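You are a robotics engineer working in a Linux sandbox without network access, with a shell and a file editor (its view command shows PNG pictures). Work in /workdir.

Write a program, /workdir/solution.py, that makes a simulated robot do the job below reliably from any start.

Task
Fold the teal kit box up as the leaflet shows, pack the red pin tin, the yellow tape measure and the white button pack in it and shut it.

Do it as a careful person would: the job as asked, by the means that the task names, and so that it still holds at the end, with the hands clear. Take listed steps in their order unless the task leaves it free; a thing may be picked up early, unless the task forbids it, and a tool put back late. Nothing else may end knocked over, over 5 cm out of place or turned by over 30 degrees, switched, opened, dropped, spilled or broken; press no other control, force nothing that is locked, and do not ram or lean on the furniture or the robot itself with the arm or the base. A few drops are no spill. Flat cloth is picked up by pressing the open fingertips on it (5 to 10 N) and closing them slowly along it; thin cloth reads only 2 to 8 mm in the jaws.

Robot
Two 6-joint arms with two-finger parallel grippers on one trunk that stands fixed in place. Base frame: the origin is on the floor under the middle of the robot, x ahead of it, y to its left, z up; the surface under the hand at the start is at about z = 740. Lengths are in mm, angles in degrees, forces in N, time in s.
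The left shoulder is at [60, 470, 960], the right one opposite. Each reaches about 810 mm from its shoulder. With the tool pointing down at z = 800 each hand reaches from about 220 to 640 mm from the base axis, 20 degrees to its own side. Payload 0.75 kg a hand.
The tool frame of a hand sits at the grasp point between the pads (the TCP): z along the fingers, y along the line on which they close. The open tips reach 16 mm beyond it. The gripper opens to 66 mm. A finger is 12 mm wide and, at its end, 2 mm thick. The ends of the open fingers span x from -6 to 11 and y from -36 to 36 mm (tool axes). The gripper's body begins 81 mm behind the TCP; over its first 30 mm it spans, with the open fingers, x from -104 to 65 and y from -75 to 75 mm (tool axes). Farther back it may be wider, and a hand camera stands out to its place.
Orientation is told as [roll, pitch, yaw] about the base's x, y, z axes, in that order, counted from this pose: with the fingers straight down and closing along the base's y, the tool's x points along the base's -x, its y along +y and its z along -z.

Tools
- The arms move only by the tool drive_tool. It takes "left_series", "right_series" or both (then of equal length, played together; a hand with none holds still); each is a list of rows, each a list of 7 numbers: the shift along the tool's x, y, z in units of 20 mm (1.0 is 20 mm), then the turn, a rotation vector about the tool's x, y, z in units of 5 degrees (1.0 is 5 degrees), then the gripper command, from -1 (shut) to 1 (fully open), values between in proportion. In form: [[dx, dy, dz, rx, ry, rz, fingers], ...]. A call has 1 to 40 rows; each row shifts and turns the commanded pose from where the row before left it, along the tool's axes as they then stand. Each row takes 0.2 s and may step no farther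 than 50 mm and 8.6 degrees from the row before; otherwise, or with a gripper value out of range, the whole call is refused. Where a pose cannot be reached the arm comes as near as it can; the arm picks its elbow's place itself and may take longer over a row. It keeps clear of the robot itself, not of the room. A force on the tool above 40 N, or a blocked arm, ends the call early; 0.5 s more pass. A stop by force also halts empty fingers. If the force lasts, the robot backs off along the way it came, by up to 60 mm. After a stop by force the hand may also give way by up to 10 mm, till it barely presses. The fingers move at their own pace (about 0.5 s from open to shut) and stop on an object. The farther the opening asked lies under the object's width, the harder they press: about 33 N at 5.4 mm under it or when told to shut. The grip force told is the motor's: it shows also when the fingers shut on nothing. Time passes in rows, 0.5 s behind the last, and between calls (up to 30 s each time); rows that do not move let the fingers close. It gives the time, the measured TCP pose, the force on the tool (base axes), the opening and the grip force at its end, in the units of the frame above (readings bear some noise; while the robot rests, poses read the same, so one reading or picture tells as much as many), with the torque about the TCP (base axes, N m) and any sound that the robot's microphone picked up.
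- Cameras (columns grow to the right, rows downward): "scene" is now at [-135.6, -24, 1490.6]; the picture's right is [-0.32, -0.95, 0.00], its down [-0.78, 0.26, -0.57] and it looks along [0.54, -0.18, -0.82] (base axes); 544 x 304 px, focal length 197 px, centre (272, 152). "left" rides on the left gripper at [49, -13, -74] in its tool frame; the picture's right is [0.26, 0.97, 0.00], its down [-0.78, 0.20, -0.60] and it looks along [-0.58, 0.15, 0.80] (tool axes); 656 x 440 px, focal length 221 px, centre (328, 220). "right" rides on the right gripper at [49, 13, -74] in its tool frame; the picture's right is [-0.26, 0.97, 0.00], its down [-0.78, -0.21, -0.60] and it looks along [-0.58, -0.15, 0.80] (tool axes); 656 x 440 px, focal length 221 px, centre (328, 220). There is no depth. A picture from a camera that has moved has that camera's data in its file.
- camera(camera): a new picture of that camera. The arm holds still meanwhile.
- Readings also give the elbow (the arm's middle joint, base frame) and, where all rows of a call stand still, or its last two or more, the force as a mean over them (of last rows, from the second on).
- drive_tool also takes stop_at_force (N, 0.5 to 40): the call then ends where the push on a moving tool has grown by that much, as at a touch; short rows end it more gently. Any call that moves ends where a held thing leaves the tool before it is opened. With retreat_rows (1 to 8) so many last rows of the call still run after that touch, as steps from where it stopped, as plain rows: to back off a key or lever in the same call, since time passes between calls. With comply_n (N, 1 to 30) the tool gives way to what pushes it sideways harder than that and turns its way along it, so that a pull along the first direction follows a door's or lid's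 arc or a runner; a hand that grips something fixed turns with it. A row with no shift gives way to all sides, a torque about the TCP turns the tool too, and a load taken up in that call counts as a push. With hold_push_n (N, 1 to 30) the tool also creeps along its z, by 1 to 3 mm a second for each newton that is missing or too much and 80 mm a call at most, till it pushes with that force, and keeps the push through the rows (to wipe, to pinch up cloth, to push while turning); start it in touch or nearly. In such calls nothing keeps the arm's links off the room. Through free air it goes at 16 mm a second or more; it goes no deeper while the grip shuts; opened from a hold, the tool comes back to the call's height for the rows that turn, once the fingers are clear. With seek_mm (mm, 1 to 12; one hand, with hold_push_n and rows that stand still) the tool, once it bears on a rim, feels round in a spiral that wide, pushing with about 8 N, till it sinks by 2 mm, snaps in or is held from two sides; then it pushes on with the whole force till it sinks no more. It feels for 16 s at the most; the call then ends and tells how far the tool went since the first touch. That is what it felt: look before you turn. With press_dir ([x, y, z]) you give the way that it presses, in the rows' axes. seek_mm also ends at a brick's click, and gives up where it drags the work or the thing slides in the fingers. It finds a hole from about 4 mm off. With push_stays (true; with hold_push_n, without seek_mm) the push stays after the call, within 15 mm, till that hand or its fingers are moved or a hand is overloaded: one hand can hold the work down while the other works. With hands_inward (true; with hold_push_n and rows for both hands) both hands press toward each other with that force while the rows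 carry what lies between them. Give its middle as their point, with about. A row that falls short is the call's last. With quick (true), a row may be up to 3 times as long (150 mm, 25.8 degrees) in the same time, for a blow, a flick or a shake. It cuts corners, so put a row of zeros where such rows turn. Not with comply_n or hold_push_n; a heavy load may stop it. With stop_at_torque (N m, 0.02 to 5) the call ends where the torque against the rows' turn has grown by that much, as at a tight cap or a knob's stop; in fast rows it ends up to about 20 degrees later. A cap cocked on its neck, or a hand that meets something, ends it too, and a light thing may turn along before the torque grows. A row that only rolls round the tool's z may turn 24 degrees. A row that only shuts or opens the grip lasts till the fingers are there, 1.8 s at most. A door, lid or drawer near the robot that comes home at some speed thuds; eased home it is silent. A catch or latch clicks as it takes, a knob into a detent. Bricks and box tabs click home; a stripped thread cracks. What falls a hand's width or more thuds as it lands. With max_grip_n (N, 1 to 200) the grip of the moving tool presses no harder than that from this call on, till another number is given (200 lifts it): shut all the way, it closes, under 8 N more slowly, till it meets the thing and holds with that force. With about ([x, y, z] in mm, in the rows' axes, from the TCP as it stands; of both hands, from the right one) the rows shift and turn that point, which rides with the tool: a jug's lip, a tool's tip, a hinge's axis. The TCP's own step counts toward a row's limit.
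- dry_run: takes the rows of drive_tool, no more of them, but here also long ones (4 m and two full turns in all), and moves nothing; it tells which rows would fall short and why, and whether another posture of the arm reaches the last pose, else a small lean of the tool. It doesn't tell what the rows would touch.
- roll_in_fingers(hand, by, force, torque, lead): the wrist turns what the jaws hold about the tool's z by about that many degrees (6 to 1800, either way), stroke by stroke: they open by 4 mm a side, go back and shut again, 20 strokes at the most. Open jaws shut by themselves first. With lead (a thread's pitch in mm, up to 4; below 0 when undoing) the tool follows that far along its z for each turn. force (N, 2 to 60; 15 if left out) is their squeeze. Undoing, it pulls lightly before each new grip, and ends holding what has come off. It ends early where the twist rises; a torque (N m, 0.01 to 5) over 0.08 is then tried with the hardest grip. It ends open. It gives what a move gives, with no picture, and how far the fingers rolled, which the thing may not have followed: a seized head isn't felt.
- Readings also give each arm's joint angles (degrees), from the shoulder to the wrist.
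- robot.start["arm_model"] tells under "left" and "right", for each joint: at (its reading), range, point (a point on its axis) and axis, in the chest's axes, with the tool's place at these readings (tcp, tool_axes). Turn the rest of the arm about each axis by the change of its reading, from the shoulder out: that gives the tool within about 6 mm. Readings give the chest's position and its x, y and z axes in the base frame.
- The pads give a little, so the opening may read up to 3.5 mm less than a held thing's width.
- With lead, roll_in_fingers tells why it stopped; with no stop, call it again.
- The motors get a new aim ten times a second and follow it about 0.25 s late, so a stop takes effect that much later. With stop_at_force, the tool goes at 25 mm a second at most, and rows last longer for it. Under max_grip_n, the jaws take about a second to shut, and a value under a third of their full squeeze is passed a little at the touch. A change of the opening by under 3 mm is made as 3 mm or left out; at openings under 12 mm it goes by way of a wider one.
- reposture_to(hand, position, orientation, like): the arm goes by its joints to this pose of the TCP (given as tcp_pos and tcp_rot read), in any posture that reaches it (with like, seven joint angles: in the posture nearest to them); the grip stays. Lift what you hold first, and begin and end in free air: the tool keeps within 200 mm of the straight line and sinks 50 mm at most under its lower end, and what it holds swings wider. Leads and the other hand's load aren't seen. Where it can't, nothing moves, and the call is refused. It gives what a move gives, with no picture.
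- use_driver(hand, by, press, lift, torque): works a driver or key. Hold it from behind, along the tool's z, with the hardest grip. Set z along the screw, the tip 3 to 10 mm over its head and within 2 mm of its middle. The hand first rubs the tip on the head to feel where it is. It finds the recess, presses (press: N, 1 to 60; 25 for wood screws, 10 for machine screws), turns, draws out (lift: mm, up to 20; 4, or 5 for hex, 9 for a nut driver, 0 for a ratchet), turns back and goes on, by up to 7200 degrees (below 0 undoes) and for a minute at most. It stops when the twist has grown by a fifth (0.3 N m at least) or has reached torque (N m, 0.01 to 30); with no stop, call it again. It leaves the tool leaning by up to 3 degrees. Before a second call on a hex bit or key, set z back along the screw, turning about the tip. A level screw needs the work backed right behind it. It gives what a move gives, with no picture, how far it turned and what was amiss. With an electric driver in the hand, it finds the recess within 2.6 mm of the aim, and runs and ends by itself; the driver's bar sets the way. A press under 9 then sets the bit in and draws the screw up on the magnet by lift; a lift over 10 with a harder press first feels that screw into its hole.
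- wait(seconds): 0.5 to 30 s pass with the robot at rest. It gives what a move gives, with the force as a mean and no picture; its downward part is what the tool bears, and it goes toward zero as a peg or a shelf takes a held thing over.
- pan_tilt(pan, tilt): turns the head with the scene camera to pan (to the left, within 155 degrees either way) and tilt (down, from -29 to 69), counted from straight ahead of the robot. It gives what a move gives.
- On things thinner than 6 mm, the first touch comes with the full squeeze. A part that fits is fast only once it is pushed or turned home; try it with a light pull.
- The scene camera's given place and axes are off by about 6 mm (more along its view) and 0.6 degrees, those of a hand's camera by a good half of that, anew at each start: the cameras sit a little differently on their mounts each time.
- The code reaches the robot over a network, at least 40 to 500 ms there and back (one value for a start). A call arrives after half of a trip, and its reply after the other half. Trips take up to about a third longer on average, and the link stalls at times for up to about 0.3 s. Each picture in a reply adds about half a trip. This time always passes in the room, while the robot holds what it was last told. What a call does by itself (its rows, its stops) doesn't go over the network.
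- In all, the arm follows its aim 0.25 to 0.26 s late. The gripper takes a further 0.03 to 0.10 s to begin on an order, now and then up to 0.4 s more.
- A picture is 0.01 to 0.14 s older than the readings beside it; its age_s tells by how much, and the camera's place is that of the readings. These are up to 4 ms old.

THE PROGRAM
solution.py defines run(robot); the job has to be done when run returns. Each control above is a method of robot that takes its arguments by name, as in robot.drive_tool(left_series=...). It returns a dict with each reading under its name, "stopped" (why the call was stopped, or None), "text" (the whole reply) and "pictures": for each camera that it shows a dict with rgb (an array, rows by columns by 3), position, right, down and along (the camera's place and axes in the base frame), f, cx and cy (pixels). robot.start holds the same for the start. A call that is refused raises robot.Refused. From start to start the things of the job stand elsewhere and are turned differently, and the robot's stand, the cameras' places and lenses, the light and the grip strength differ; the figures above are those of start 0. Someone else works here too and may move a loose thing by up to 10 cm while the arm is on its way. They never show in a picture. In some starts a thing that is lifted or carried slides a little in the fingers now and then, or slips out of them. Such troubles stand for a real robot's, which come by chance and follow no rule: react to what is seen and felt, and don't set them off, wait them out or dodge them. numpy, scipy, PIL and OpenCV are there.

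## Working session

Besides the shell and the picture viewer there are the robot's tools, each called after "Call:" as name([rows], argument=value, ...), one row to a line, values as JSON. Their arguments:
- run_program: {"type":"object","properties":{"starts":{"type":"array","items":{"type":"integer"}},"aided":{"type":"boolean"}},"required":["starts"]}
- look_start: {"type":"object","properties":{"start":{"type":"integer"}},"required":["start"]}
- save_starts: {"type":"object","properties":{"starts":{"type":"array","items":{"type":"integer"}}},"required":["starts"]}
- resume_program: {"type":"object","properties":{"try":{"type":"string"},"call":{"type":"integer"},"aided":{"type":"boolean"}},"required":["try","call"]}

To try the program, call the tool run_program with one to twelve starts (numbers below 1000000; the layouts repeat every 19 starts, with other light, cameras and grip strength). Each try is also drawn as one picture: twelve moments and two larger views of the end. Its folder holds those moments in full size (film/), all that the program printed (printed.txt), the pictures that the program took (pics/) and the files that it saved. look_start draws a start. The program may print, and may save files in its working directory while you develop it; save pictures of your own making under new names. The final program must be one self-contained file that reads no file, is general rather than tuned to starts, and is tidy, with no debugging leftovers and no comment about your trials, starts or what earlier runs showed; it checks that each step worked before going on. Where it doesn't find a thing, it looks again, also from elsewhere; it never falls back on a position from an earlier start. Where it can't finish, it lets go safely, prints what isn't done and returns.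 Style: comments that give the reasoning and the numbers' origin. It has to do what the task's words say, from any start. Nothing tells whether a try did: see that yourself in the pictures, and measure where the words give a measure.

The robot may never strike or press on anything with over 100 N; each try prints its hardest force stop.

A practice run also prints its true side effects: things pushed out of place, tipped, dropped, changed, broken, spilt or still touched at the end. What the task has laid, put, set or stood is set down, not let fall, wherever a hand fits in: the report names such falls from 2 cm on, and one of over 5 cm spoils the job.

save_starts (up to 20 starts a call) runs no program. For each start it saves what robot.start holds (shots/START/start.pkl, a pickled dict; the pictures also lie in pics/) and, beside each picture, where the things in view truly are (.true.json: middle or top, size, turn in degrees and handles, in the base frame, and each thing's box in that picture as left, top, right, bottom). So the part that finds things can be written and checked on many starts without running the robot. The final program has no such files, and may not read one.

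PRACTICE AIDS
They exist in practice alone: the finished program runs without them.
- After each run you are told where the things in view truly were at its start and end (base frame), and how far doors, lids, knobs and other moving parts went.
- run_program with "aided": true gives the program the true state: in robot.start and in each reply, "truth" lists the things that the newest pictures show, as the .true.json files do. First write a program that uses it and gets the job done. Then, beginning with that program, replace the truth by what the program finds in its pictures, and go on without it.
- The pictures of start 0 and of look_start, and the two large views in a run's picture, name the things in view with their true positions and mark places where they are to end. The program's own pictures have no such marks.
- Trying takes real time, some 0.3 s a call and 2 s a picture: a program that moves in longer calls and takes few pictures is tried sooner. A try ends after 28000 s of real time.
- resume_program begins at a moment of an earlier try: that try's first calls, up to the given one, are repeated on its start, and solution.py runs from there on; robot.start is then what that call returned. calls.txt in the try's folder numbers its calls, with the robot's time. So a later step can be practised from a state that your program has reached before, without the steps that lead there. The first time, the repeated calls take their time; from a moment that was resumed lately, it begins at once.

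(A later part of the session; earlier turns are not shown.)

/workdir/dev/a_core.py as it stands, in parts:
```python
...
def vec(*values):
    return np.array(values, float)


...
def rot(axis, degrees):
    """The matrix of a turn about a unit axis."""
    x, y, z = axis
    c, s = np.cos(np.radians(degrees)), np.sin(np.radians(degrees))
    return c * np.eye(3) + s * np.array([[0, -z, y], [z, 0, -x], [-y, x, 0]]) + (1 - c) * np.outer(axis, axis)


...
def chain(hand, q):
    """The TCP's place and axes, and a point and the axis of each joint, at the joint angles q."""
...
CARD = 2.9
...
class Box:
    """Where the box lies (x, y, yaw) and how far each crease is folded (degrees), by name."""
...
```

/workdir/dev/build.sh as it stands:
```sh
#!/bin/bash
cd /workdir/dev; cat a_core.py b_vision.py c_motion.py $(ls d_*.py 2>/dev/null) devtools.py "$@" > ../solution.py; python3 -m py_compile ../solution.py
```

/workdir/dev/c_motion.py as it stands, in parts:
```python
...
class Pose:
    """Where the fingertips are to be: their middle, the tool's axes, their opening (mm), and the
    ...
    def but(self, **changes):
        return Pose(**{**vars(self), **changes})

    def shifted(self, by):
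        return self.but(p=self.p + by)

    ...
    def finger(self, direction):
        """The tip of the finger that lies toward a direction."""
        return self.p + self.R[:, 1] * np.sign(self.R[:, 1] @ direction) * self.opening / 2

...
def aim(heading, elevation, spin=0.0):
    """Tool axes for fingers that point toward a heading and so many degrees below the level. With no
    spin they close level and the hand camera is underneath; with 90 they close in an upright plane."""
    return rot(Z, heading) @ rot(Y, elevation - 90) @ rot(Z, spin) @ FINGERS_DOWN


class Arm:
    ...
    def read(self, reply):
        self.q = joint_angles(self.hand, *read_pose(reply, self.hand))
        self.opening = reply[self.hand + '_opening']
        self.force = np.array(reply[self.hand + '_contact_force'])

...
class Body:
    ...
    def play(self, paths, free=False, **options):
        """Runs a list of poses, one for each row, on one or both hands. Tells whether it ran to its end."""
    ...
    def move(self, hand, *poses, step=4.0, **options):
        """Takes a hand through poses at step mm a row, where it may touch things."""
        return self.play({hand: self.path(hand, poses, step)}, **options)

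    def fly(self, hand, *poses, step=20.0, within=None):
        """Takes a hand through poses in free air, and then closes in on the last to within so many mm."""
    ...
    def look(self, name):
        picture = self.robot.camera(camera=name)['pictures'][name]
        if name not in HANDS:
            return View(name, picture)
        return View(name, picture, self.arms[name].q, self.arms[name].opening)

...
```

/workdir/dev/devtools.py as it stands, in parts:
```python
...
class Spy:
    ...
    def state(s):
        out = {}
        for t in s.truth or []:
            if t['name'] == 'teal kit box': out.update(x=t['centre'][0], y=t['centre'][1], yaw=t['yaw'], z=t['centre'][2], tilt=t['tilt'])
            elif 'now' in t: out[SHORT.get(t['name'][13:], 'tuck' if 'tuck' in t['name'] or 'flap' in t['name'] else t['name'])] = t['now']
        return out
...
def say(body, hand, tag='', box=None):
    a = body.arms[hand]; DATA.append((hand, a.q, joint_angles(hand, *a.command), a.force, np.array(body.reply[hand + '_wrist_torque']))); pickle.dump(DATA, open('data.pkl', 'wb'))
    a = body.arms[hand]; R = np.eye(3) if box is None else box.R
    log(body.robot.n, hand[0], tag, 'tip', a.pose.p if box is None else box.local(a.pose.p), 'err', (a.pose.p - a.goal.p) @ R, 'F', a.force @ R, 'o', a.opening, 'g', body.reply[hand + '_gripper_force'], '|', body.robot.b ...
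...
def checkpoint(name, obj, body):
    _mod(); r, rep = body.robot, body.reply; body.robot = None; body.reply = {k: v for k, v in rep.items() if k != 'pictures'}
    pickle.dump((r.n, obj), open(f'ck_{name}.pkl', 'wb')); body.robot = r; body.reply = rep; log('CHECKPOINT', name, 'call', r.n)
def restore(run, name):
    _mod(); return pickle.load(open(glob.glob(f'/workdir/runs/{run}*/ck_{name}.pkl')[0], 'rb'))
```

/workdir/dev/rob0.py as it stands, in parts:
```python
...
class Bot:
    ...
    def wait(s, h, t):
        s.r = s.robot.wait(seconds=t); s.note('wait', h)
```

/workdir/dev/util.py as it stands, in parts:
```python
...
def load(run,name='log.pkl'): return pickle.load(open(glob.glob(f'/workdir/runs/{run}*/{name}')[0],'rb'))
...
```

```bash
cd /workdir/dev; ./lg | tail -62
```

```text
/workdir/runs/012_start16
25 l tip [-111.3 -1.5 17.3] err [0.7 -1.5 1.1] F [-0.2 -1.3 2.6] o 66.0 g 0.0 | x=385 y=117 yaw=-4
27 l press tip [-111.2 0.8 2.1] err [0.7 0.8 1.] F [1.2 -1.3 14.4] o 65.6 g 0.0 | x=385 y=117 yaw=-4
28 l close tip [-112.3 0.1 1.7] err [-3.3 0.1 0.3] F [-5. 4.2 11.4] o 54.1 g 9.2 | x=386 y=116 yaw=-4
29 l 25 tip [-109.1 0.6 12.] err [0.2 0.5 -2.4] F [-5.2 1.9 9.2] o 42.3 g 0.1 | x=387 y=116 yaw=-5 near=6.1
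30 l 50 tip [-100.7 2. 14.9] err [-2.2 2. -4.1] F [-11.4 6.9 15.6] o 30.3 g 0.0 | x=385 y=116 yaw=-5 near=6.1
31 l back tip [-100.1 1.5 8.6] err [-0.3 1.5 -0.4] F [2.1 -3.3 7.4] o 31.5 g 0.0 | x=391 y=116 yaw=-5 near=6.1
32 l released tip [-113.8 0.8 1.8] err [-0. 0.7 0.3] F [3.7 -4.3 -2.] o 57.5 g 0.2 | x=392 y=116 yaw=-5 near=5.9
33 l close tip [-113.6 0.1 2.] err [-0.8 0. 0.4] F [-0.1 1.2 10.2] o 45.4 g 9.7 | x=388 y=115 yaw=-6 near=5.6
34 l 25 tip [-110.1 0.6 14.3] err [1. 0.5 1.8] F [-7.6 6.5 16.4] o 44.6 g 9.3 | x=388 y=114 yaw=-6 near=32.8
35 l 50 tip [-102.6 0.9 23.1] err [2.4 0.8 3.2] F [-8.4 4. 22.6] o 44.5 g 9.1 | x=389 y=114 yaw=-6 near=56.4
36 l back tip [-110.5 0.9 13.3] err [1.5 0.8 1.6] F [2.2 -2.8 8.] o 44.6 g 9.0 | x=389 y=114 yaw=-6 near=29.4
37 l released tip [-113.8 0.5 2.7] err [1.2 0.4 1.] F [5.3 -4.7 -1.2] o 48.7 g 0.1 | x=388 y=114 yaw=-6 near=22.2
38 l 40 tip [-107.4 -3.2 6.] err [-3.4 -3.2 2.5] F [-6.8 5.3 7.3] o 38.1 g 2.3 | x=392 y=113 yaw=-5 near=27.3
39 l 30 tip [-102.7 -5. 7.5] err [-3.7 -5. 4.] F [-5.5 3.8 8.1] o 34.7 g 8.2 | x=397 y=112 yaw=-5 near=29.7
40 l 20 tip [-100.1 -5.4 8.3] err [-6.1 -5.4 4.8] F [-8.1 4.5 8.9] o 33.6 g 7.8 | x=399 y=111 yaw=-5 near=30.7
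41 l 10 tip [-96.5 -6.1 8.6] err [-7.5 -6.1 5.1] F [-8.6 5.2 11.2] o 32.8 g 8.4 | x=403 y=111 yaw=-4 near=31.5
42 l 3 tip [-92.3 -6.7 8.7] err [-6.8 -6.7 5.2] F [-7.9 3.9 11.2] o 32.2 g 8.9 | x=407 y=110 yaw=-4 near=32.1
45 l held tip [-92.3 -6.8 8.7] err [-3.3 -6.8 3.7] F [-1.7 -4.9 10.2] o 32.2 g 9.4 | x=407 y=110 yaw=-4 near=31.7
46 l released tip [-107.7 0.8 5.6] err [0.8 0.8 0.6] F [4.3 -4.9 -3.6] o 66.0 g 0.0 | x=405 y=112 yaw=-5 near=20.9
48 l held tip [-92.5 -1.5 6.8] err [-3.5 -1.5 1.8] F [-5.4 2.8 11.7] o 37.2 g 7.0 | x=410 y=109 yaw=-4 near=24.6
49 l released tip [-108.8 1.9 5.7] err [-0.3 1.9 0.7] F [3.7 -4.5 -3.3] o 65.7 g 0.1 | x=405 y=111 yaw=-5 near=20.1
51 l 15 tip [-89.3 -1.5 14.1] err [-0.4 -1.5 8.8] F [-7.7 7.9 18.] o 35.3 g 8.4 | x=410 y=108 yaw=-5 near=37.8
53 l released tip [-98.9 0. 9.4] err [-1.4 0. 2.4] F [-4.1 3.4 2.4] o 60.3 g 0.0 | x=411 y=109 yaw=-5 near=19.5
55 l 30 tip [-85.4 -0.2 20.5] err [3.4 -0.2 14.7] F [-8.2 9.6 24.2] o 35.3 g 8.4 | x=411 y=108 yaw=-4 near=49.4
57 l released tip [-98.1 1.6 7.9] err [-0.6 1.6 0.9] F [5.1 -4.8 -4.] o 59.7 g 0.1 | x=411 y=108 yaw=-4 near=19.8
59 l 45 tip [-79. 0.4 26.3] err [9.6 0.4 20.2] F [-7. 7.6 28.7] o 33.9 g 9.0 | x=412 y=107 yaw=-4 near=64.5
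61 l released tip [-98.2 1.1 8.6] err [-0.7 1.1 1.6] F [3.8 -5.4 -4.1] o 59.8 g 0.0 | x=411 y=107 yaw=-5 near=23.2
62 l up tip [-99.5 2.9 89.] err [-2. 2.9 2.] F [-1.1 0. -4.7] o 59.8 g 0.0 | x=411 y=107 yaw=-5 near=23.2
65 l wait tip [-99.5 2.9 89.] err [-2. 2.9 2.] F [-1.1 0. -4.7] o 59.8 g 0.0 | x=411 y=107 yaw=-5 near=23.2
```

```bash
cd /workdir/dev
cat > e3.py <<'E'
def tip_at(point, R, opening, finger=None, low=-Z, push=(0, 0, 0)):
    p = point - R[:, 0] * np.clip(8 * R[:, 0] @ low, -1, 1) * 4.7
    if finger is not None: p = p - R[:, 1] * np.sign(R[:, 1] @ finger) * opening / 2
    return Pose(p, R, opening, push)
def run(robot):
    n, (body, box) = restore('008', 'survey'); body.robot = Spy(robot, n)
    U, V = box.R[:, 0], box.R[:, 1]
    hold = tip_at(box.at(45, -5, CARD), aim(box['yaw'] + 85, 50), 40)
    body.fly('right', hold.shifted(100 * Z), hold.shifted(8 * Z), within=1.5); body.move('right', hold, hold.but(push=-10 * Z), step=3); say(body, 'right', 'hold', box)
    h = 'left'; a = body.arms[h]
    R = rot(V, -3.5) @ aim(box['yaw'] - 90, 62)
    def at(th, radial=6):
        d = rot(V, th) @ -U; t = rot(V, th) @ Z; c = box.at(-89, 5, CARD / 2)
        s = np.clip((th - 50) / 40, 0, 1)
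        p = c + 51 * d - 1.0 * t - 15 * s * Z if th <= 90 else c + 36 * d - 1.45 * t
        f = -d * radial * (1 - s) + t * 3 * min(th / 30, 1)
        return tip_at(p, R, float(np.interp(th, [50, 110], [66, 0])) * 0 + 66 * (th < 200) * np.interp(th, [60, 120], [1, 0]), -U, push=f)
    first = at(0, 0)
    body.fly(h, first.shifted(100 * Z - 5 * U), first.shifted(12 * Z - 5 * U), within=1); say(body, h, '', box); body.look('scene')
    body.move(h, first.shifted(-5 * U).but(push=-3 * Z), step=3); say(body, h, 'down', box)
    body.move(h, at(0).but(push=6 * U - 2 * Z), step=2); say(body, h, 'push', box); body.look(h)
    for th in (10, 25, 50, 70, 90):
        body.move(h, *[at(t) for t in range(th - 10, th + 1, 5)], step=4); say(body, h, th, box)
    last = 90
    for top in (90, 120, 150, 172):
        body.move(h, *[at(t) for t in range(last, top + 1, 2)], step=4); say(body, h, ('top', top), box); say(body, 'right', 'hold', box)
        body.look(h); body.look('scene')
        body.move(h, *[at(t) for t in range(top, 89, -2)], at(90).shifted(-40 * U).but(push=0 * Z), step=4); say(body, h, 'released', box)
        body.move(h, at(90).shifted(-40 * U - 20 * Z).but(push=0 * Z), step=4); say(body, h, 'released', box)
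        body.move(h, at(90), step=3); say(body, h, 'again', box)
    body.move(h, at(90).shifted(-40 * U).but(push=0 * Z), at(90).shifted(-40 * U + 80 * Z).but(push=0 * Z)); say(body, h, 'end', box)
    checkpoint('end', (body, box), body)
E
./build.sh e3.py
```

```text
(no output)
```

Call:
resume_program(try="008_start16", call=20, aided=true)

```text
start 16: the program ran to its end; ended at 166 s after 48 calls; force stops 0; side effects: kit box is still touched; picture: runs/013_start16/film.png
truly, at the start (base frame, mm): teal kit box middle [385.0, 117.0, 741.0], turned -4.0 degrees; red pin tin middle [295.0, -157.0, 759.0], turned -118.0 degrees; teal kit box inside top [385.0, 119.0, 743.0], turned -4.0 degrees; yellow tape measure middle [372.0, -203.0, 758.0], turned -141.0 degrees; white button pack middle [449.0, -249.0, 759.0], turned -125.0 degrees; teal kit box left side middle [270.0, 126.0, 741.0], turned to 0.0 degrees (shut 90.0, open 0.0); teal kit box left front ear middle [263.0, 24.0, 741.0], turned to -0.0 degrees (shut 90.0, open 0.0); teal kit box left back ear middle [278.0, 227.0, 741.0], turned to 0.0 degrees (shut 90.0, open 0.0); teal kit box front wall middle [377.0, 15.0, 741.0], turned to -0.0 degrees (shut 90.0, open 0.0); notions board middle [372.0, -203.0, 744.0], turned -121.0 degrees; teal kit box inner wall middle [373.0, -42.0, 741.0], turned to -0.0 degrees (shut 90.0, open 0.0); teal kit box wall top middle [375.0, -14.0, 741.0], turned to -0.0 degrees (shut 90.0, open 0.0); teal kit box back wall middle [393.0, 219.0, 741.0], turned to -0.0 degrees (shut 90.0, open 0.0); teal kit box left lid wing middle [296.0, 327.0, 741.0], turned to 0.0 degrees (shut 90.0, open 0.0); teal kit box right side middle [499.0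, 108.0, 741.0], turned to 0.0 degrees (shut 90.0, open 0.0); teal kit box lid middle [400.0, 316.0, 741.0], turned to 0.0 degrees (shut 90.0, open 0.0)
truly, at the end (base frame, mm): teal kit box middle [393.0, 114.0, 741.0], turned -5.0 degrees; red pin tin middle [295.0, -157.0, 759.0], turned -118.0 degrees; teal kit box inside top [393.0, 116.0, 743.0], turned -5.0 degrees; yellow tape measure middle [372.0, -203.0, 758.0], turned -141.0 degrees; white button pack middle [449.0, -249.0, 759.0], turned -125.0 degrees; teal kit box right side middle [507.0, 104.0, 742.0], turned to 0.4 degrees (shut 90.0, open 0.0); teal kit box front wall middle [384.0, 12.0, 742.0], turned to 0.0 degrees (shut 90.0, open 0.0); teal kit box back wall middle [402.0, 216.0, 741.0], turned to 0.0 degrees (shut 90.0, open 0.0); teal kit box wall top middle [381.0, -17.0, 742.0], turned to -0.0 degrees (shut 90.0, open 0.0); teal kit box right back ear middle [516.0, 205.0, 742.0], turned to 0.0 degrees (shut 90.0, open 0.0); teal kit box left side middle [279.0, 124.0, 741.0], turned to 0.0 degrees (shut 90.0, open 0.0); teal kit box inner wall middle [378.0, -45.0, 742.0], turned to -0.0 degrees (shut 90.0, open 0.0); teal kit box left back ear middle [288.0, 226.0, 742.0], turned to 0.0 degrees (shut 90.0, open 0.0); teal kit box left front ear middle [270.0, 22.0, 742.0], turned to 0.0 degrees (shut 90.0, open 0.0); box leaflet middle [631.0, 147.0, 873.0], turned -93.0 degrees; teal kit box lid middle [411.0, 313.0, 741.0], turned to -0.0 degrees (shut 90.0, open 0.0)
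truly, parts that move: teal kit box left side turns from 90 (shut) to 0 (open) degrees: 0 at the start, 0 to 6.7 on the way, 0 at the end; teal kit box left front ear turns from 90 (shut) to 0 (open) degrees: -0 at the start, -0 to -0 on the way, 0 at the end; teal kit box left back ear turns from 90 (shut) to 0 (open) degrees: 0 at the start, 0 to 0 on the way, 0 at the end; teal kit box front wall turns from 90 (shut) to 0 (open) degrees: -0 at the start, -0 to -0 on the way, 0 at the end; teal kit box inner wall turns from 90 (shut) to 0 (open) degrees: -0 at the start, -0 to -0 on the way, -0 at the end; teal kit box wall top turns from 90 (shut) to 0 (open) degrees: -0 at the start, -0 to -0 on the way, -0 at the end; teal kit box back wall turns from 90 (shut) to 0 (open) degrees: -0 at the start, -0 to -0 on the way, 0 at the end; teal kit box left lid wing turns from 90 (shut) to 0 (open) degrees: 0 at the start, 0 to 0 on the way, 0 at the end
```

```bash
cd /workdir/dev; ./lg | tail -62
```

```text
/workdir/runs/013_start16
26 r hold tip [45.6 -2.5 6.6] err [0.2 -1.1 0.7] F [-2.4 -3.3 14.4] o 40.9 g 0.0 | x=385 y=117 yaw=-4
31 l tip [-111. -0.3 17.7] err [1.2 -1.1 1.1] F [-1.3 0.7 -1.4] o 66.0 g 0.0 | x=385 y=117 yaw=-4
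33 l down tip [-112.8 2.5 4.7] err [-0.6 1.6 0.] F [-4.1 7.2 11.4] o 66.0 g 0.0 | x=385 y=117 yaw=-4
34 l push tip [-105.7 2.4 4.4] err [1.5 1.6 -0.2] F [-13.6 2.6 9.3] o 66.0 g 0.0 | x=386 y=116 yaw=-4
36 l 10 tip [-99.1 3.6 10.9] err [7.5 2.7 -2.6] F [-4.2 -1.9 -4.5] o 66.0 g 0.4 | x=392 y=114 yaw=-5 near=6.7
37 l 25 tip [-78. 9.9 30.] err [24.9 9.1 3.7] F [-0.3 -1.2 -4.] o 66.0 g 0.1 | x=393 y=114 yaw=-5
38 l 50 tip [-67.6 13.3 44.5] err [22.1 12.5 0.4] F [0.3 0.4 -4.2] o 66.0 g 0.0 | x=393 y=114 yaw=-5
39 l 70 tip [-67.4 8.2 45.6] err [12.6 7.3 0.2] F [-4.1 3.4 2.7] o 55.0 g 0.2 | x=393 y=114 yaw=-5
40 l 90 tip [-63.1 4.8 42.7] err [10.6 3.9 2.] F [-4.8 1.8 3.] o 33.0 g 0.1 | x=393 y=114 yaw=-5
41 l ('top', 90) tip [-63.2 6.3 41.5] err [10.4 5.4 0.9] F [1.1 -0.2 0.5] o 33.0 g 0.1 | x=393 y=114 yaw=-5
41 r hold tip [52.5 -5.5 6.7] err [7.2 -4.1 0.7] F [-0.4 -1.6 13.3] o 40.7 g 0.0 | x=393 y=114 yaw=-5
44 l released tip [-113.1 1.6 40.2] err [0.6 0.7 -0.5] F [4.5 -4.2 -2.8] o 33.0 g 0.2 | x=393 y=114 yaw=-5
45 l released tip [-113. 0.3 21.6] err [0.7 -0.6 1.] F [-1.6 2.2 4.] o 33.0 g 0.0 | x=393 y=114 yaw=-5
46 l again tip [-63.4 5.7 43.] err [10.3 4.9 2.3] F [-1.9 1.9 -0.9] o 33.0 g 0.1 | x=393 y=114 yaw=-5
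47 l ('top', 120) tip [-62.5 5.8 35.8] err [9.9 4.9 0.3] F [-4.7 2.8 1.1] o 0.0 g 26.0 | x=393 y=114 yaw=-5
47 r hold tip [52.5 -5.5 6.7] err [7.2 -4.1 0.7] F [-0.1 -0.2 14.] o 40.7 g 0.0 | x=393 y=114 yaw=-5
50 l released tip [-113.4 1.3 40.6] err [0.2 0.4 -0.] F [4.2 -3.8 -2.9] o 33.7 g 0.1 | x=393 y=114 yaw=-5
51 l released tip [-114. 0.6 22.] err [-0.3 -0.2 1.3] F [-3. 2.5 3.7] o 33.7 g 0.1 | x=393 y=114 yaw=-5
52 l again tip [-63.2 5.5 43.6] err [10.4 4.7 3.] F [-3.5 0.6 -0.5] o 33.7 g 0.1 | x=393 y=114 yaw=-5
53 l ('top', 150) tip [-55.6 4.6 21.8] err [3.1 3.8 -1.1] F [-4. 3.3 1.8] o 0.0 g 25.4 | x=393 y=114 yaw=-5
53 r hold tip [52.4 -5.5 6.7] err [7.1 -4.1 0.7] F [0. -0.2 13.1] o 40.7 g 0.2 | x=393 y=114 yaw=-5
57 l released tip [-113.2 1. 41.7] err [0.4 0.1 1.] F [4.6 -4. -3.1] o 33.0 g 0.0 | x=393 y=114 yaw=-5
58 l released tip [-114. 1.8 22.8] err [-0.3 0.9 2.1] F [0.1 0.9 3.2] o 33.0 g 0.1 | x=393 y=114 yaw=-5
59 l again tip [-63.6 5.6 43.2] err [10.1 4.8 2.5] F [-2.1 1.1 -1.9] o 33.0 g 0.2 | x=393 y=114 yaw=-5
61 l ('top', 172) tip [-53.8 3. 8.3] err [-0.2 2.2 -1.8] F [-3.2 2.8 3.7] o 0.0 g 25.6 | x=393 y=114 yaw=-5
61 r hold tip [52.3 -5.5 6.7] err [7. -4.1 0.7] F [0.9 0.4 13.8] o 40.7 g 0.0 | x=393 y=114 yaw=-5
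65 l released tip [-113. 2.6 42.3] err [0.6 1.7 1.7] F [3.9 -3.8 -2.9] o 31.6 g 0.0 | x=393 y=114 yaw=-5
66 l released tip [-112.9 1.8 22.6] err [0.8 0.9 2.] F [-1.8 3.7 3.6] o 31.6 g 0.1 | x=393 y=114 yaw=-5
67 l again tip [-62.1 4.9 44.6] err [11.5 4.1 4.] F [-3.8 1.5 -1.6] o 31.6 g 0.0 | x=393 y=114 yaw=-5
68 l end tip [-115.4 1.4 120.8] err [-1.7 0.6 0.1] F [0.3 -0.3 -4.2] o 31.6 g 0.1 | x=393 y=114 yaw=-5
CHECKPOINT end call 68
```

```bash
cd /workdir/dev; cat > stiff.py <<'E'
import pickle, glob, numpy as np
exec(open('a_core.py').read())
np.set_printoptions(suppress=True, precision=2, linewidth=200)
D=[d for f in sorted(glob.glob('/workdir/runs/*/data.pkl')) for d in pickle.load(open(f,'rb'))]
print(len(D))
for mode in ('exact','pos','w0.1','w0.3'):
    A=[];b=[]
    for h,q,qc,F,T in D:
        if qc is None or abs(q[4])<20: continue
        p,R,js=chain(h,q)
        J=np.array([np.r_[np.cross(ax,p-pt)/1000,ax] for pt,ax in js])
        if mode=='exact': M=np.linalg.inv(J)[:3]
        elif mode=='pos': M=np.linalg.pinv(J[:,:3])
        else:
            lam=float(mode[1:])/3; M=(J.T@np.linalg.inv(J@J.T+lam**2*np.eye(6)))[:3]
        A.append(np.hstack([-M*(qc-q), M])); b.append(F)
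    A=np.vstack(A); b=np.concatenate(b)
    x=np.linalg.lstsq(A,b,rcond=None)[0]; print(mode,x[:6],x[6:],np.std(A@x-b),np.std(b))
# per joint
for j in range(6):
    t=[];d=[]
    for h,q,qc,F,T in D:
        if abs(q[4])<20 or h!='left': continue
        p,R,js=chain(h,q); pt,ax=js[j]
        t.append([np.cross(ax,p-pt)@F/1000, ax@T]); d.append((qc-q)[j])
    t=np.array(t); d=np.array(d)
    x=np.linalg.lstsq(np.c_[t,np.ones(len(d))],d,rcond=None)[0]; print(j,x,np.std(np.c_[t,np.ones(len(d))]@x-d),np.std(d))
E
python3 stiff.py
```

```text
59
exact [ 0.78  3.2   0.75 -0.34  1.71  0.39] [-0.51 -1.44 -1.04  1.56 -0.62  0.88] 2.3114995372799023 6.94661414006665
pos [ 1.15  3.53  1.56  0.52  2.9  -0.  ] [-0.2   0.06 -0.58  0.99  1.05 -0.  ] 2.31155193335865 6.94661414006665
w0.1 [ 0.81  3.31  0.78 -0.26  1.72  0.37] [-0.4  -1.36 -0.96  1.39 -0.55  0.76] 2.2546158790749766 6.94661414006665
w0.3 [1.   4.03 0.96 0.26 1.68 0.28] [ 0.36 -0.81 -0.42  0.25 -0.03 -0.04] 2.022382117812428 6.94661414006665
0 [-0.76  0.25  0.16] 0.25118179450393774 0.5797962660717414
1 [-0.25 -2.25 -0.01] 0.37194271116969346 0.8547847744614152
2 [-0.28 -0.78  0.02] 0.29540637052643204 0.524745632347938
3 [-0.2  -0.29 -0.6 ] 0.553129978529962 0.5569897700948373
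4 [-0.25 -0.54 -0.17] 0.31785596860426546 0.4622765799309326
5 [ 0.   -2.65  0.47] 0.5943888639768714 0.7402897328870454
```

```bash
cd /workdir/dev; sed -i 's/^JOINT_STIFFNESS = .*/JOINT_STIFFNESS = vec(1.2, 3.9, 3.3, 0.3, 1.8, 0.3)/' c_motion.py
python3 - <<'E'
s=open('c_motion.py').read()
s=s.replace("""        for j in range(6):
            seen = vec(1, self.sense[j])""","""        # With the wrist nearly straight, its two rolls cannot be told apart.
        for j in range(6) if self.q[4] > 20 else (0, 1, 2):
            seen = vec(1, self.sense[j])""")
open('c_motion.py','w').write(s)
E
cat > e3.py <<'E'
def tip_at(point, R, opening, finger=None, low=-Z, push=(0, 0, 0)):
    p = point - R[:, 0] * np.clip(8 * R[:, 0] @ low, -1, 1) * 4.7
    if finger is not None: p = p - R[:, 1] * np.sign(R[:, 1] @ finger) * opening / 2
    return Pose(p, R, opening, push)
def truebox(body):
    body.look('scene'); st = body.robot.state(); return Box({k: v for k, v in st.items() if k not in ('z', 'tilt')})
def run(robot):
    n, (body, box) = restore('008', 'survey'); body.robot = Spy(robot, n)
    U, V = box.R[:, 0], box.R[:, 1]
    h = 'left'; a = body.arms[h]
    R0 = aim(box['yaw'] - 90, 90)
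    def at(inner, lean, opening, grip=None, press=0):
        return Pose(inner + rot(V, lean) @ -U * opening / 2, rot(V, lean) @ R0, opening if grip is None else grip, (0, 0, -press))
    inner = box.at(-79, 0, 3.2); P = 14
    pose = at(inner, -3.5, 66)
    body.fly(h, pose.shifted(150 * Z), pose.shifted(15 * Z), within=1); say(body, h, '', box); body.look('scene')
    body.move(h, pose, at(inner, -3.5, 66, None, P), step=3); say(body, h, 'press', box)
    body.play({h: [at(inner, -3.5, 60, 30, P)] * 7}, max_grip_n=9); say(body, h, 'close', box)
    inner = a.pose.finger(U); inner[2] = 743.2; w = a.opening
    for th, P in ((25, 14), (55, 11)):
        body.move(h, at(inner, th, a.opening - 1, 30, P), step=8); say(body, h, th, box)
    body.move(h, at(inner, 22, a.opening + 1, 30, 8), step=8); say(body, h, 'back', box)
    body.move(h, at(inner + 3 * Z, 15, w + 3, None, 0), at(inner + 10 * Z, 0, 66), at(inner + 70 * Z, 0, 66), step=8); say(body, h, 'released', box)
    box = truebox(body); U, V = box.R[:, 0], box.R[:, 1]
    R = rot(V, -10) @ aim(box['yaw'] - 90, 62)
    def at(th):
        d = rot(V, th) @ -U; t = rot(V, th) @ Z; c = box.at(-89, 5, CARD / 2)
        p = c + 51 * d - 1.45 * t - 14 * Z if th <= 90 else c + 37 * d - 1.45 * t
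        return tip_at(p, R, np.interp(th, [60, 120], [66, 2]), -U)
    first = at(20).shifted(-5 * U)
    body.fly(h, first.shifted(60 * Z), first, within=1.5); say(body, h, '', box); body.look(h)
    hold = tip_at(box.at(45, -5, CARD), aim(box['yaw'] + 85, 50), 40)
    body.fly('right', hold.shifted(100 * Z), hold.shifted(8 * Z), within=1.5); body.move('right', hold, hold.but(push=-12 * Z), step=3); say(body, 'right', 'hold', box)
    for th in (30, 45, 60, 75, 90):
        body.move(h, *[at(t) for t in range(th - 10, th + 1, 5)], step=4); say(body, h, th, box)
    for top in (100, 130, 155, 178):
        body.move(h, *[at(t) for t in range(90, top + 1, 5)], at(top), step=4); say(body, h, ('top', top), box); say(body, 'right', 'hold', box)
        body.look(h); body.look('scene')
        body.move(h, *[at(t) for t in range(top, 24, -5)], at(25).shifted(-8 * U), step=4); say(body, h, 'released', box)
        body.move(h, *[at(t) for t in range(25, 91, 5)], step=4); say(body, h, 'again', box)
    body.move(h, *[at(t) for t in range(90, 24, -5)], at(25).shifted(-8 * U), at(25).shifted(-8 * U + 100 * Z)); say(body, h, 'end', box)
    checkpoint('end', (body, box), body)
E
./build.sh e3.py
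```

```text
(no output)
```

Call:
resume_program(try="008_start16", call=20, aided=true)

```text
start 16: the program ran to its end; ended at 182 s after 48 calls; force stops 0; side effects: kit box is still touched; picture: runs/014_start16/film.png
truly, at the start (base frame, mm): teal kit box middle [385.0, 117.0, 741.0], turned -4.0 degrees; red pin tin middle [295.0, -157.0, 759.0], turned -118.0 degrees; teal kit box inside top [385.0, 119.0, 743.0], turned -4.0 degrees; yellow tape measure middle [372.0, -203.0, 758.0], turned -141.0 degrees; white button pack middle [449.0, -249.0, 759.0], turned -125.0 degrees; teal kit box left side middle [270.0, 126.0, 741.0], turned to 0.0 degrees (shut 90.0, open 0.0); teal kit box left front ear middle [263.0, 24.0, 741.0], turned to -0.0 degrees (shut 90.0, open 0.0); teal kit box left back ear middle [278.0, 227.0, 741.0], turned to 0.0 degrees (shut 90.0, open 0.0); teal kit box front wall middle [377.0, 15.0, 741.0], turned to -0.0 degrees (shut 90.0, open 0.0); notions board middle [372.0, -203.0, 744.0], turned -121.0 degrees; teal kit box inner wall middle [373.0, -42.0, 741.0], turned to -0.0 degrees (shut 90.0, open 0.0); teal kit box wall top middle [375.0, -14.0, 741.0], turned to -0.0 degrees (shut 90.0, open 0.0); teal kit box back wall middle [393.0, 219.0, 741.0], turned to -0.0 degrees (shut 90.0, open 0.0); teal kit box left lid wing middle [296.0, 327.0, 741.0], turned to 0.0 degrees (shut 90.0, open 0.0); teal kit box right side middle [499.0, 108.0, 741.0], turned to 0.0 degrees (shut 90.0, open 0.0); teal kit box lid middle [400.0, 316.0, 741.0], turned to 0.0 degrees (shut 90.0, open 0.0)
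truly, at the end (base frame, mm): teal kit box middle [409.0, 120.0, 741.0], turned -8.0 degrees; red pin tin middle [295.0, -157.0, 759.0], turned -118.0 degrees; teal kit box inside top [409.0, 122.0, 743.0], turned -8.0 degrees; yellow tape measure middle [372.0, -203.0, 758.0], turned -141.0 degrees; white button pack middle [449.0, -249.0, 759.0], turned -125.0 degrees; teal kit box right side middle [522.0, 103.0, 742.0], turned to 1.0 degrees (shut 90.0, open 0.0); teal kit box front wall middle [394.0, 19.0, 742.0], turned to 0.7 degrees (shut 90.0, open 0.0); teal kit box left side middle [303.0, 136.0, 760.0], turned to 47.1 degrees (shut 90.0, open 0.0); teal kit box right front ear middle [507.0, 2.0, 742.0], turned to 0.0 degrees (shut 90.0, open 0.0); teal kit box back wall middle [424.0, 221.0, 741.0], turned to 0.0 degrees (shut 90.0, open 0.0); teal kit box wall top middle [389.0, -10.0, 742.0], turned to -0.0 degrees (shut 90.0, open 0.0); teal kit box right back ear middle [537.0, 204.0, 742.0], turned to 0.2 degrees (shut 90.0, open 0.0); teal kit box left front ear middle [288.0, 34.0, 760.0], turned to -0.0 degrees (shut 90.0, open 0.0); teal kit box inner wall middle [385.0, -38.0, 743.0], turned to -0.0 degrees (shut 90.0, open 0.0); teal kit box left back ear middle [318.0, 236.0, 760.0], turned to 0.0 degrees (shut 90.0, open 0.0); box leaflet middle [652.0, 145.0, 873.0], turned -94.0 degrees
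truly, parts that move: teal kit box left side turns from 90 (shut) to 0 (open) degrees: 0 at the start, 0 to 89.5 on the way, 47.1 at the end; teal kit box left front ear turns from 90 (shut) to 0 (open) degrees: -0 at the start, -0 to -0 on the way, -0 at the end; teal kit box left back ear turns from 90 (shut) to 0 (open) degrees: 0 at the start, 0 to 0 on the way, 0 at the end; teal kit box front wall turns from 90 (shut) to 0 (open) degrees: -0 at the start, -0 to 0.7 on the way, 0.7 at the end; teal kit box inner wall turns from 90 (shut) to 0 (open) degrees: -0 at the start, -0 to -0 on the way, -0 at the end; teal kit box wall top turns from 90 (shut) to 0 (open) degrees: -0 at the start, -0 to -0 on the way, -0 at the end; teal kit box back wall turns from 90 (shut) to 0 (open) degrees: -0 at the start, -0 to -0 on the way, 0 at the end; teal kit box left lid wing turns from 90 (shut) to 0 (open) degrees: 0 at the start, 0 to 0 on the way, 0 at the end
```

```bash
cd /workdir/dev; ./lg | tail -62
```

```text
/workdir/runs/014_start16
25 l tip [-110.4 -1.2 17.5] err [1.6 -1.2 1.3] F [0.3 1.5 2.3] o 66.0 g 0.1 | x=385 y=117 yaw=-4
27 l press tip [-112.8 -0.3 2.] err [-0.8 -0.3 0.9] F [2.6 2. 19.5] o 65.3 g 0.0 | x=385 y=117 yaw=-4
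28 l close tip [-113.2 -0.1 1.6] err [-4.3 -0.1 0.2] F [-5.1 3.9 19.3] o 54.9 g 9.3 | x=384 y=117 yaw=-4
29 l 25 tip [-110.1 0.5 14.4] err [0.1 0.6 -0.2] F [-4. 0.3 17.3] o 53.0 g 8.0 | x=384 y=117 yaw=-5 near=29.3
30 l 55 tip [-101. 3.8 15.7] err [-0.3 3.8 -8.8] F [-7. 3.5 8.1] o 28.8 g 0.0 | x=384 y=118 yaw=-5 near=17.6
31 l back tip [-103.8 1.7 8.6] err [-4.2 1.7 -0.2] F [1.7 -2.3 7.5] o 28.5 g 0.0 | x=385 y=118 yaw=-5 near=17.1
32 l released tip [-118.7 1.1 72.2] err [0.1 1.2 -1.] F [-0.2 0.7 -3.8] o 64.3 g 0.2 | x=393 y=117 yaw=-5 near=16.4
34 l tip [-110. 1.1 12.6] err [0.3 0.3 1.2] F [-2.2 1.7 3.1] o 64.3 g 0.1 | x=393 y=117 yaw=-5 near=16.4
41 r hold tip [45.6 -2.7 6.2] err [0.3 -1.3 0.3] F [-5.6 -8.9 19.6] o 41.3 g 0.8 | x=394 y=118 yaw=-4 near=16.4
42 l 30 tip [-103.3 -2.2 20.9] err [-1.6 -3. 1.3] F [-0.8 -1.9 -5.5] o 64.4 g 0.1 | x=394 y=118 yaw=-4 near=19.8
43 l 45 tip [-100.9 -0.4 28.] err [-6.9 -1.3 -2.4] F [-2.6 0.3 -4.1] o 64.6 g 0.9 | x=394 y=118 yaw=-4 near=27.3
44 l 60 tip [-96.7 -0.9 34.] err [-13. -1.7 -4.8] F [-7.1 1. -3.] o 65.2 g 2.8 | x=394 y=118 yaw=-4 near=35.3
45 l 75 tip [-95.2 -2.3 38.9] err [-15.9 -3.2 -3.9] F [-6.2 -0. -3.1] o 52.5 g 3.3 | x=396 y=118 yaw=-4 near=44.6
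46 l 90 tip [-90.2 -4.1 41.4] err [-16.1 -5. -2.1] F [-10.3 5.3 5.5] o 42.8 g 3.1 | x=398 y=118 yaw=-4 near=56.9
47 l ('top', 100) tip [-80.8 -3.8 41.3] err [-7.9 -4.6 -1.1] F [-7.3 1.8 3.4] o 23.7 g 2.2 | x=398 y=118 yaw=-4 near=78.4
47 r hold tip [49.2 -3.1 6.6] err [3.9 -1.7 0.7] F [-2.6 -5.7 18.1] o 40.9 g 0.0 | x=398 y=118 yaw=-4 near=78.4
50 l released tip [-110.9 2.2 14.2] err [0.8 1.3 -1.4] F [4.9 -2.9 -3.1] o 65.8 g 0.0 | x=398 y=118 yaw=-4 near=38.2
51 l again tip [-82.2 -1.9 42.4] err [-8.1 -2.8 -1.2] F [-7.5 3.9 3.7] o 44.8 g 1.6 | x=398 y=118 yaw=-4 near=65
52 l ('top', 130) tip [-79.2 -5.7 30.9] err [-13.5 -6.5 -2.2] F [-8.5 2.8 4.5] o 3.2 g 16.3 | x=403 y=116 yaw=-4 near=85.1
52 r hold tip [54. -4.8 6.8] err [8.7 -3.4 0.9] F [0.6 -3.2 15.7] o 40.6 g 0.3 | x=403 y=116 yaw=-4 near=85.1
55 l released tip [-111.2 2.3 14.6] err [0.5 1.4 -1.] F [5. -2.4 -3.6] o 66.0 g 0.1 | x=404 y=117 yaw=-4 near=45.3
56 l again tip [-79.3 -1.5 42.3] err [-5.2 -2.3 -1.2] F [-5.2 2.3 4.1] o 37.8 g 1.5 | x=404 y=117 yaw=-4 near=65.1
57 l ('top', 155) tip [-70.8 -8.8 24.2] err [-15.3 -9.6 3.4] F [-13.4 7.2 15.2] o 4.8 g 9.7 | x=409 y=114 yaw=-3 near=89.5
57 r hold tip [58.6 -7.2 6.6] err [13.2 -5.7 0.7] F [1.9 -0.3 15.8] o 40.5 g 0.1 | x=409 y=114 yaw=-3 near=89.5
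60 l released tip [-110.7 1.6 14.3] err [1. 0.8 -1.3] F [4. -3. -3.1] o 66.0 g 0.1 | x=407 y=118 yaw=-6 near=47
61 l again tip [-78.6 -0.9 42.1] err [-4.5 -1.7 -1.5] F [-5.4 1.9 2.1] o 34.5 g 0.4 | x=407 y=118 yaw=-6 near=65.2
62 l ('top', 178) tip [-67.6 -10.3 7.] err [-16.1 -11.2 0.5] F [-11.4 1.9 10.] o 3.3 g 5.7 | x=414 y=114 yaw=-5 far=0.6 near=80
62 r hold tip [61.5 -8.4 6.4] err [16.2 -7. 0.5] F [2.4 -0.6 14.9] o 40.5 g 0.0 | x=414 y=114 yaw=-5 far=0.6 near=80
65 l released tip [-110. 3.2 14.6] err [1.7 2.3 -1.] F [3.4 -3.5 -4.4] o 66.0 g 0.0 | x=409 y=120 yaw=-8 far=1 front=0.7 near=47.1
66 l again tip [-79.6 -0.7 42.1] err [-5.5 -1.6 -1.5] F [-4.6 1.6 3.5] o 37.3 g 0.6 | x=409 y=120 yaw=-8 far=1 front=0.7 near=61.1
68 l end tip [-115. 1.7 115.1] err [-3.3 0.9 -0.5] F [-0.2 -0.1 -5.2] o 65.6 g 0.0 | x=409 y=120 yaw=-8 far=1 front=0.7 near=47.1
CHECKPOINT end call 68
```

```bash
cd /workdir/dev; python3 - <<'E'
s=open('e3.py').read()
open('lib1.py','w').write(s[:s.index('def run')])
E
cat > e4.py <<'E'
def run(robot):
    n, (body, box) = restore('014', 'end'); body.robot = Spy(robot, n)
    r = body.arms['right']; body.move('right', r.pose.shifted(10 * Z)); body.fly('right', r.pose.shifted(60 * Z), Pose((300, -250, 950), aim(45, 80), 66))
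    box = truebox(body); U, V = box.R[:, 0], box.R[:, 1]
    h = 'left'; a = body.arms[h]
    R0 = aim(box['yaw'] - 90, 90)
    def at(inner, lean, opening, grip=None, press=0):
        return Pose(inner + rot(V, lean) @ -U * opening / 2, rot(V, lean) @ R0, opening if grip is None else grip, (0, 0, -press))
    inner = box.at(-83, 0, 5)
    body.fly(h, at(inner + 70 * Z, 0, 60), at(inner + 10 * Z, 0, 60), within=1.5); say(body, h, '', box)
    inner = box.at(-86, 0, 3.2)
    for hold in (0.5, 30):
        body.move(h, at(inner + 2 * U, -5, 55, None, 4), step=3); say(body, h, 'down', box)
        for o in (35, 20, 3):
            body.move(h, at(inner, -5, o, o - 3, 4), step=2, max_grip_n=20); say(body, h, o, box)
        body.robot.wait(seconds=hold); say(body, h, 'held', box)
        body.move(h, at(inner + 2 * U + 2 * Z, 0, 55, None, 0), step=3); say(body, h, 'released', box)
    for lean, hold in ((25, 0.5), (50, 0.5), (50, 30)):
        body.move(h, at(inner, 0, 3, 0, 4), step=2); say(body, h, 'shut', box)
        body.move(h, at(inner + 1 * Z, lean, 3, 0, 4), step=6); say(body, h, lean, box)
        body.robot.wait(seconds=hold); say(body, h, 'held', box); body.look(h)
        body.move(h, at(inner + 1 * Z, lean - 40, 3, 0, 3), step=6); say(body, h, 'back', box)
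        body.move(h, at(inner + 12 * U + 3 * Z, 0, 55, None, 0), step=3); say(body, h, 'released', box)
    body.move(h, a.goal.shifted(80 * Z)); say(body, h, 'up', box); body.look(h); body.look('scene')
    body.robot.wait(seconds=30); say(body, h, 'wait', box)
    checkpoint('end', (body, box), body)
E
./build.sh lib1.py e4.py
```

```text
(no output)
```

Call:
resume_program(try="014_start16", call=68, aided=true)

```text
start 16: the program ran to its end; ended at 373 s after 39 calls; force stops 0; side effects: none; picture: runs/015_start16/film.png
truly, at the start (base frame, mm): teal kit box middle [385.0, 117.0, 741.0], turned -4.0 degrees; red pin tin middle [295.0, -157.0, 759.0], turned -118.0 degrees; teal kit box inside top [385.0, 119.0, 743.0], turned -4.0 degrees; yellow tape measure middle [372.0, -203.0, 758.0], turned -141.0 degrees; white button pack middle [449.0, -249.0, 759.0], turned -125.0 degrees; teal kit box left side middle [270.0, 126.0, 741.0], turned to 0.0 degrees (shut 90.0, open 0.0); teal kit box left front ear middle [263.0, 24.0, 741.0], turned to -0.0 degrees (shut 90.0, open 0.0); teal kit box left back ear middle [278.0, 227.0, 741.0], turned to 0.0 degrees (shut 90.0, open 0.0); teal kit box front wall middle [377.0, 15.0, 741.0], turned to -0.0 degrees (shut 90.0, open 0.0); notions board middle [372.0, -203.0, 744.0], turned -121.0 degrees; teal kit box inner wall middle [373.0, -42.0, 741.0], turned to -0.0 degrees (shut 90.0, open 0.0); teal kit box wall top middle [375.0, -14.0, 741.0], turned to -0.0 degrees (shut 90.0, open 0.0); teal kit box back wall middle [393.0, 219.0, 741.0], turned to -0.0 degrees (shut 90.0, open 0.0); teal kit box left lid wing middle [296.0, 327.0, 741.0], turned to 0.0 degrees (shut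 90.0, open 0.0); teal kit box right side middle [499.0, 108.0, 741.0], turned to 0.0 degrees (shut 90.0, open 0.0); teal kit box lid middle [400.0, 316.0, 741.0], turned to 0.0 degrees (shut 90.0, open 0.0)
truly, at the end (base frame, mm): teal kit box middle [413.0, 108.0, 742.0], turned -9.0 degrees; red pin tin middle [295.0, -157.0, 759.0], turned -118.0 degrees; teal kit box inside top [413.0, 110.0, 743.0], turned -9.0 degrees; yellow tape measure middle [372.0, -203.0, 758.0], turned -141.0 degrees; white button pack middle [449.0, -249.0, 759.0], turned -125.0 degrees; teal kit box left side middle [320.0, 122.0, 767.0], turned to 78.7 degrees (shut 90.0, open 0.0); teal kit box left back ear middle [336.0, 223.0, 767.0], turned to 0.0 degrees (shut 90.0, open 0.0); teal kit box left front ear middle [305.0, 21.0, 767.0], turned to -0.0 degrees (shut 90.0, open 0.0); teal kit box back wall middle [429.0, 209.0, 742.0], turned to -0.0 degrees (shut 90.0, open 0.0); teal kit box front wall middle [398.0, 7.0, 742.0], turned to 0.0 degrees (shut 90.0, open 0.0); teal kit box wall top middle [393.0, -22.0, 742.0], turned to -0.0 degrees (shut 90.0, open 0.0); teal kit box inner wall middle [389.0, -50.0, 742.0], turned to 0.0 degrees (shut 90.0, open 0.0); teal kit box left lid wing middle [341.0, 324.0, 742.0], turned to 0.0 degrees (shut 90.0, open 0.0); notions board middle [372.0, -203.0, 744.0], turned -121.0 degrees; teal kit box right side middle [526.0, 91.0, 742.0], turned to 0.6 degrees (shut 90.0, open 0.0); teal kit box lid middle [443.0, 305.0, 742.0], turned to -0.0 degrees (shut 90.0, open 0.0)
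truly, parts that move: teal kit box left side turns from 90 (shut) to 0 (open) degrees: 0 at the start, 0 to 132.8 on the way, 78.7 at the end; teal kit box left front ear turns from 90 (shut) to 0 (open) degrees: -0 at the start, -0 to -0 on the way, -0 at the end; teal kit box left back ear turns from 90 (shut) to 0 (open) degrees: 0 at the start, 0 to 0 on the way, 0 at the end; teal kit box front wall turns from 90 (shut) to 0 (open) degrees: -0 at the start, -0 to 0.7 on the way, 0 at the end; teal kit box inner wall turns from 90 (shut) to 0 (open) degrees: -0 at the start, -0 to -0 on the way, 0 at the end; teal kit box wall top turns from 90 (shut) to 0 (open) degrees: -0 at the start, -0 to -0 on the way, -0 at the end; teal kit box back wall turns from 90 (shut) to 0 (open) degrees: -0 at the start, -0 to -0 on the way, -0 at the end; teal kit box left lid wing turns from 90 (shut) to 0 (open) degrees: 0 at the start, 0 to 0 on the way, 0 at the end
```

```bash
cd /workdir/dev; ./lg | tail -62
```

```text
/workdir/runs/015_start16
73 l tip [-113.2 0.2 14.1] err [-0.2 0.2 -0.9] F [-1.3 3.3 2.1] o 59.6 g 0.1 | x=404 y=116 yaw=-9 far=1 front=0.7 near=46.9
74 l down tip [-115.1 2.6 2.2] err [-3.7 2.6 1.4] F [-3. 3.5 22.5] o 54.4 g 1.8 | x=403 y=116 yaw=-9 far=1 front=0.6 near=46.7
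75 l 35 tip [-108.3 -2. 1.8] err [-4.9 -2. 0.1] F [-6.9 5. 12.1] o 32.0 g 0.0 | x=398 y=112 yaw=-9 far=1 near=45.5
76 l 20 tip [-101.4 -2.1 2.2] err [-5.4 -2.1 -0.2] F [-7.2 4.2 11.] o 18.0 g 0.0 | x=398 y=111 yaw=-9 far=1 near=62.3
77 l 3 tip [-93.6 -3.3 2.9] err [-6.1 -3.3 -0.2] F [-7.7 5. 12.9] o 2.2 g 20.9 | x=397 y=110 yaw=-9 far=1 near=84.4
78 l held tip [-93.6 -3.3 2.9] err [-6.1 -3.3 -0.2] F [-7.7 5. 12.9] o 2.2 g 20.9 | x=398 y=110 yaw=-9 far=1 near=84.5
79 l released tip [-112.1 1.2 3.1] err [-0.6 1.2 -2.1] F [4.4 -3.5 -3.7] o 55.1 g 0.0 | x=401 y=111 yaw=-10 far=1 near=47
80 l down tip [-111.5 0.6 2.5] err [-0.1 0.6 1.7] F [2.1 -0.6 8.1] o 55.2 g 0.6 | x=401 y=111 yaw=-10 far=1 near=47
81 l 35 tip [-109.5 -1.8 1.7] err [-6.1 -1.8 0.] F [-6.6 3.8 13.9] o 31.3 g 0.1 | x=396 y=110 yaw=-10 far=1 near=46
82 l 20 tip [-102. -2.4 2.3] err [-6.1 -2.4 -0.] F [-7.2 4.2 12.1] o 15.9 g 0.1 | x=396 y=110 yaw=-10 far=1 near=64.5
83 l 3 tip [-93.4 -3.6 2.8] err [-5.9 -3.6 -0.3] F [-5.5 2.5 11.3] o 2.0 g 20.4 | x=397 y=109 yaw=-10 far=1 near=84.5
84 l held tip [-93.4 -3.6 2.8] err [-5.9 -3.6 -0.3] F [-5.5 2.5 11.3] o 2.0 g 20.4 | x=400 y=108 yaw=-10 far=0.9 near=84.4
85 l released tip [-112.1 1.4 3.2] err [-0.6 1.4 -2.] F [5. -3. -3.4] o 54.5 g 0.0 | x=401 y=111 yaw=-10 far=0.9 near=47
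86 l shut tip [-93.9 -2.7 2.9] err [-6.4 -2.7 -0.3] F [-8.2 5.8 12.7] o 2.0 g 19.6 | x=397 y=111 yaw=-10 far=0.9 near=89.7
87 l 25 tip [-91.7 -3. 3.7] err [-4.3 -3. -1.1] F [-7.7 5. 10.2] o 2.6 g 21.3 | x=399 y=110 yaw=-10 far=0.9 near=108.4
88 l held tip [-91.7 -3. 3.7] err [-4.3 -3. -1.1] F [-7.7 5. 10.2] o 2.6 g 21.3 | x=399 y=110 yaw=-10 far=0.9 near=108.8
90 l back tip [-90.6 -2.9 3.9] err [-3.2 -2.9 0.1] F [0.5 -3.5 5.4] o 2.0 g 20.5 | x=401 y=111 yaw=-9 far=0.8 near=75.1
91 l released tip [-102.2 -2.1 3.7] err [-0.7 -2.1 -2.5] F [-1.6 0.6 2.3] o 55.5 g 0.0 | x=404 y=110 yaw=-9 far=0.8 near=60.3
92 l shut tip [-90.8 -2.3 2.9] err [-3.3 -2.3 -0.3] F [-4.8 3. 10.8] o 2.0 g 20.3 | x=400 y=110 yaw=-10 far=0.8 near=90
93 l 50 tip [-87. -4.6 7.8] err [-0. -4.6 2.5] F [-10.9 5.1 14.8] o 11.7 g 21.4 | x=405 y=106 yaw=-9 far=0.8 near=121.5
94 l held tip [-87. -4.6 7.8] err [-0. -4.6 2.5] F [-10.9 5.1 14.8] o 11.7 g 21.4 | x=406 y=106 yaw=-10 far=0.8 near=121.9
96 l back tip [-86.3 -2.8 4.9] err [1.2 -2.8 0.5] F [5. -4.5 3.3] o 2.1 g 18.7 | x=404 y=109 yaw=-9 far=0.8 near=99.7
97 l released tip [-99.4 -0.7 3.3] err [2.1 -0.7 -2.9] F [5.6 -3. -3.9] o 54.9 g 0.0 | x=412 y=109 yaw=-8 far=0.7 near=71.1
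98 l shut tip [-89.4 -1.6 2.8] err [-1.9 -1.6 -0.4] F [-7.8 4.9 11.1] o 2.0 g 19.7 | x=401 y=108 yaw=-10 far=0.7 near=89.9
99 l 50 tip [-84.7 -3.8 8.] err [2.3 -3.8 2.6] F [-8.9 5.3 14.2] o 11.9 g 21.2 | x=408 y=105 yaw=-9 far=0.7 near=120.9
100 l held tip [-84.7 -3.8 8.] err [2.3 -3.8 2.6] F [-8.9 5.3 14.2] o 11.9 g 21.2 | x=406 y=107 yaw=-10 far=0.7 near=132.8
102 l back tip [-84.3 -1.3 5.] err [3.2 -1.3 0.6] F [4. -2.9 3.3] o 2.1 g 18.7 | x=406 y=108 yaw=-10 far=0.7 near=100
103 l released tip [-99.6 -0.2 4.7] err [1.9 -0.2 -1.5] F [5.4 -4.5 -4.3] o 55.1 g 0.0 | x=413 y=108 yaw=-9 far=0.6 near=78.7
104 l up tip [-99.8 -0.7 84.7] err [1.7 -0.7 -1.5] F [0.9 -0.4 -3.7] o 55.1 g 0.1 | x=413 y=108 yaw=-9 far=0.6 near=78.7
107 l wait tip [-99.8 -0.7 84.7] err [1.7 -0.7 -1.5] F [0.9 -0.4 -3.7] o 55.1 g 0.1 | x=413 y=108 yaw=-9 far=0.6 near=78.7
CHECKPOINT end call 107
```

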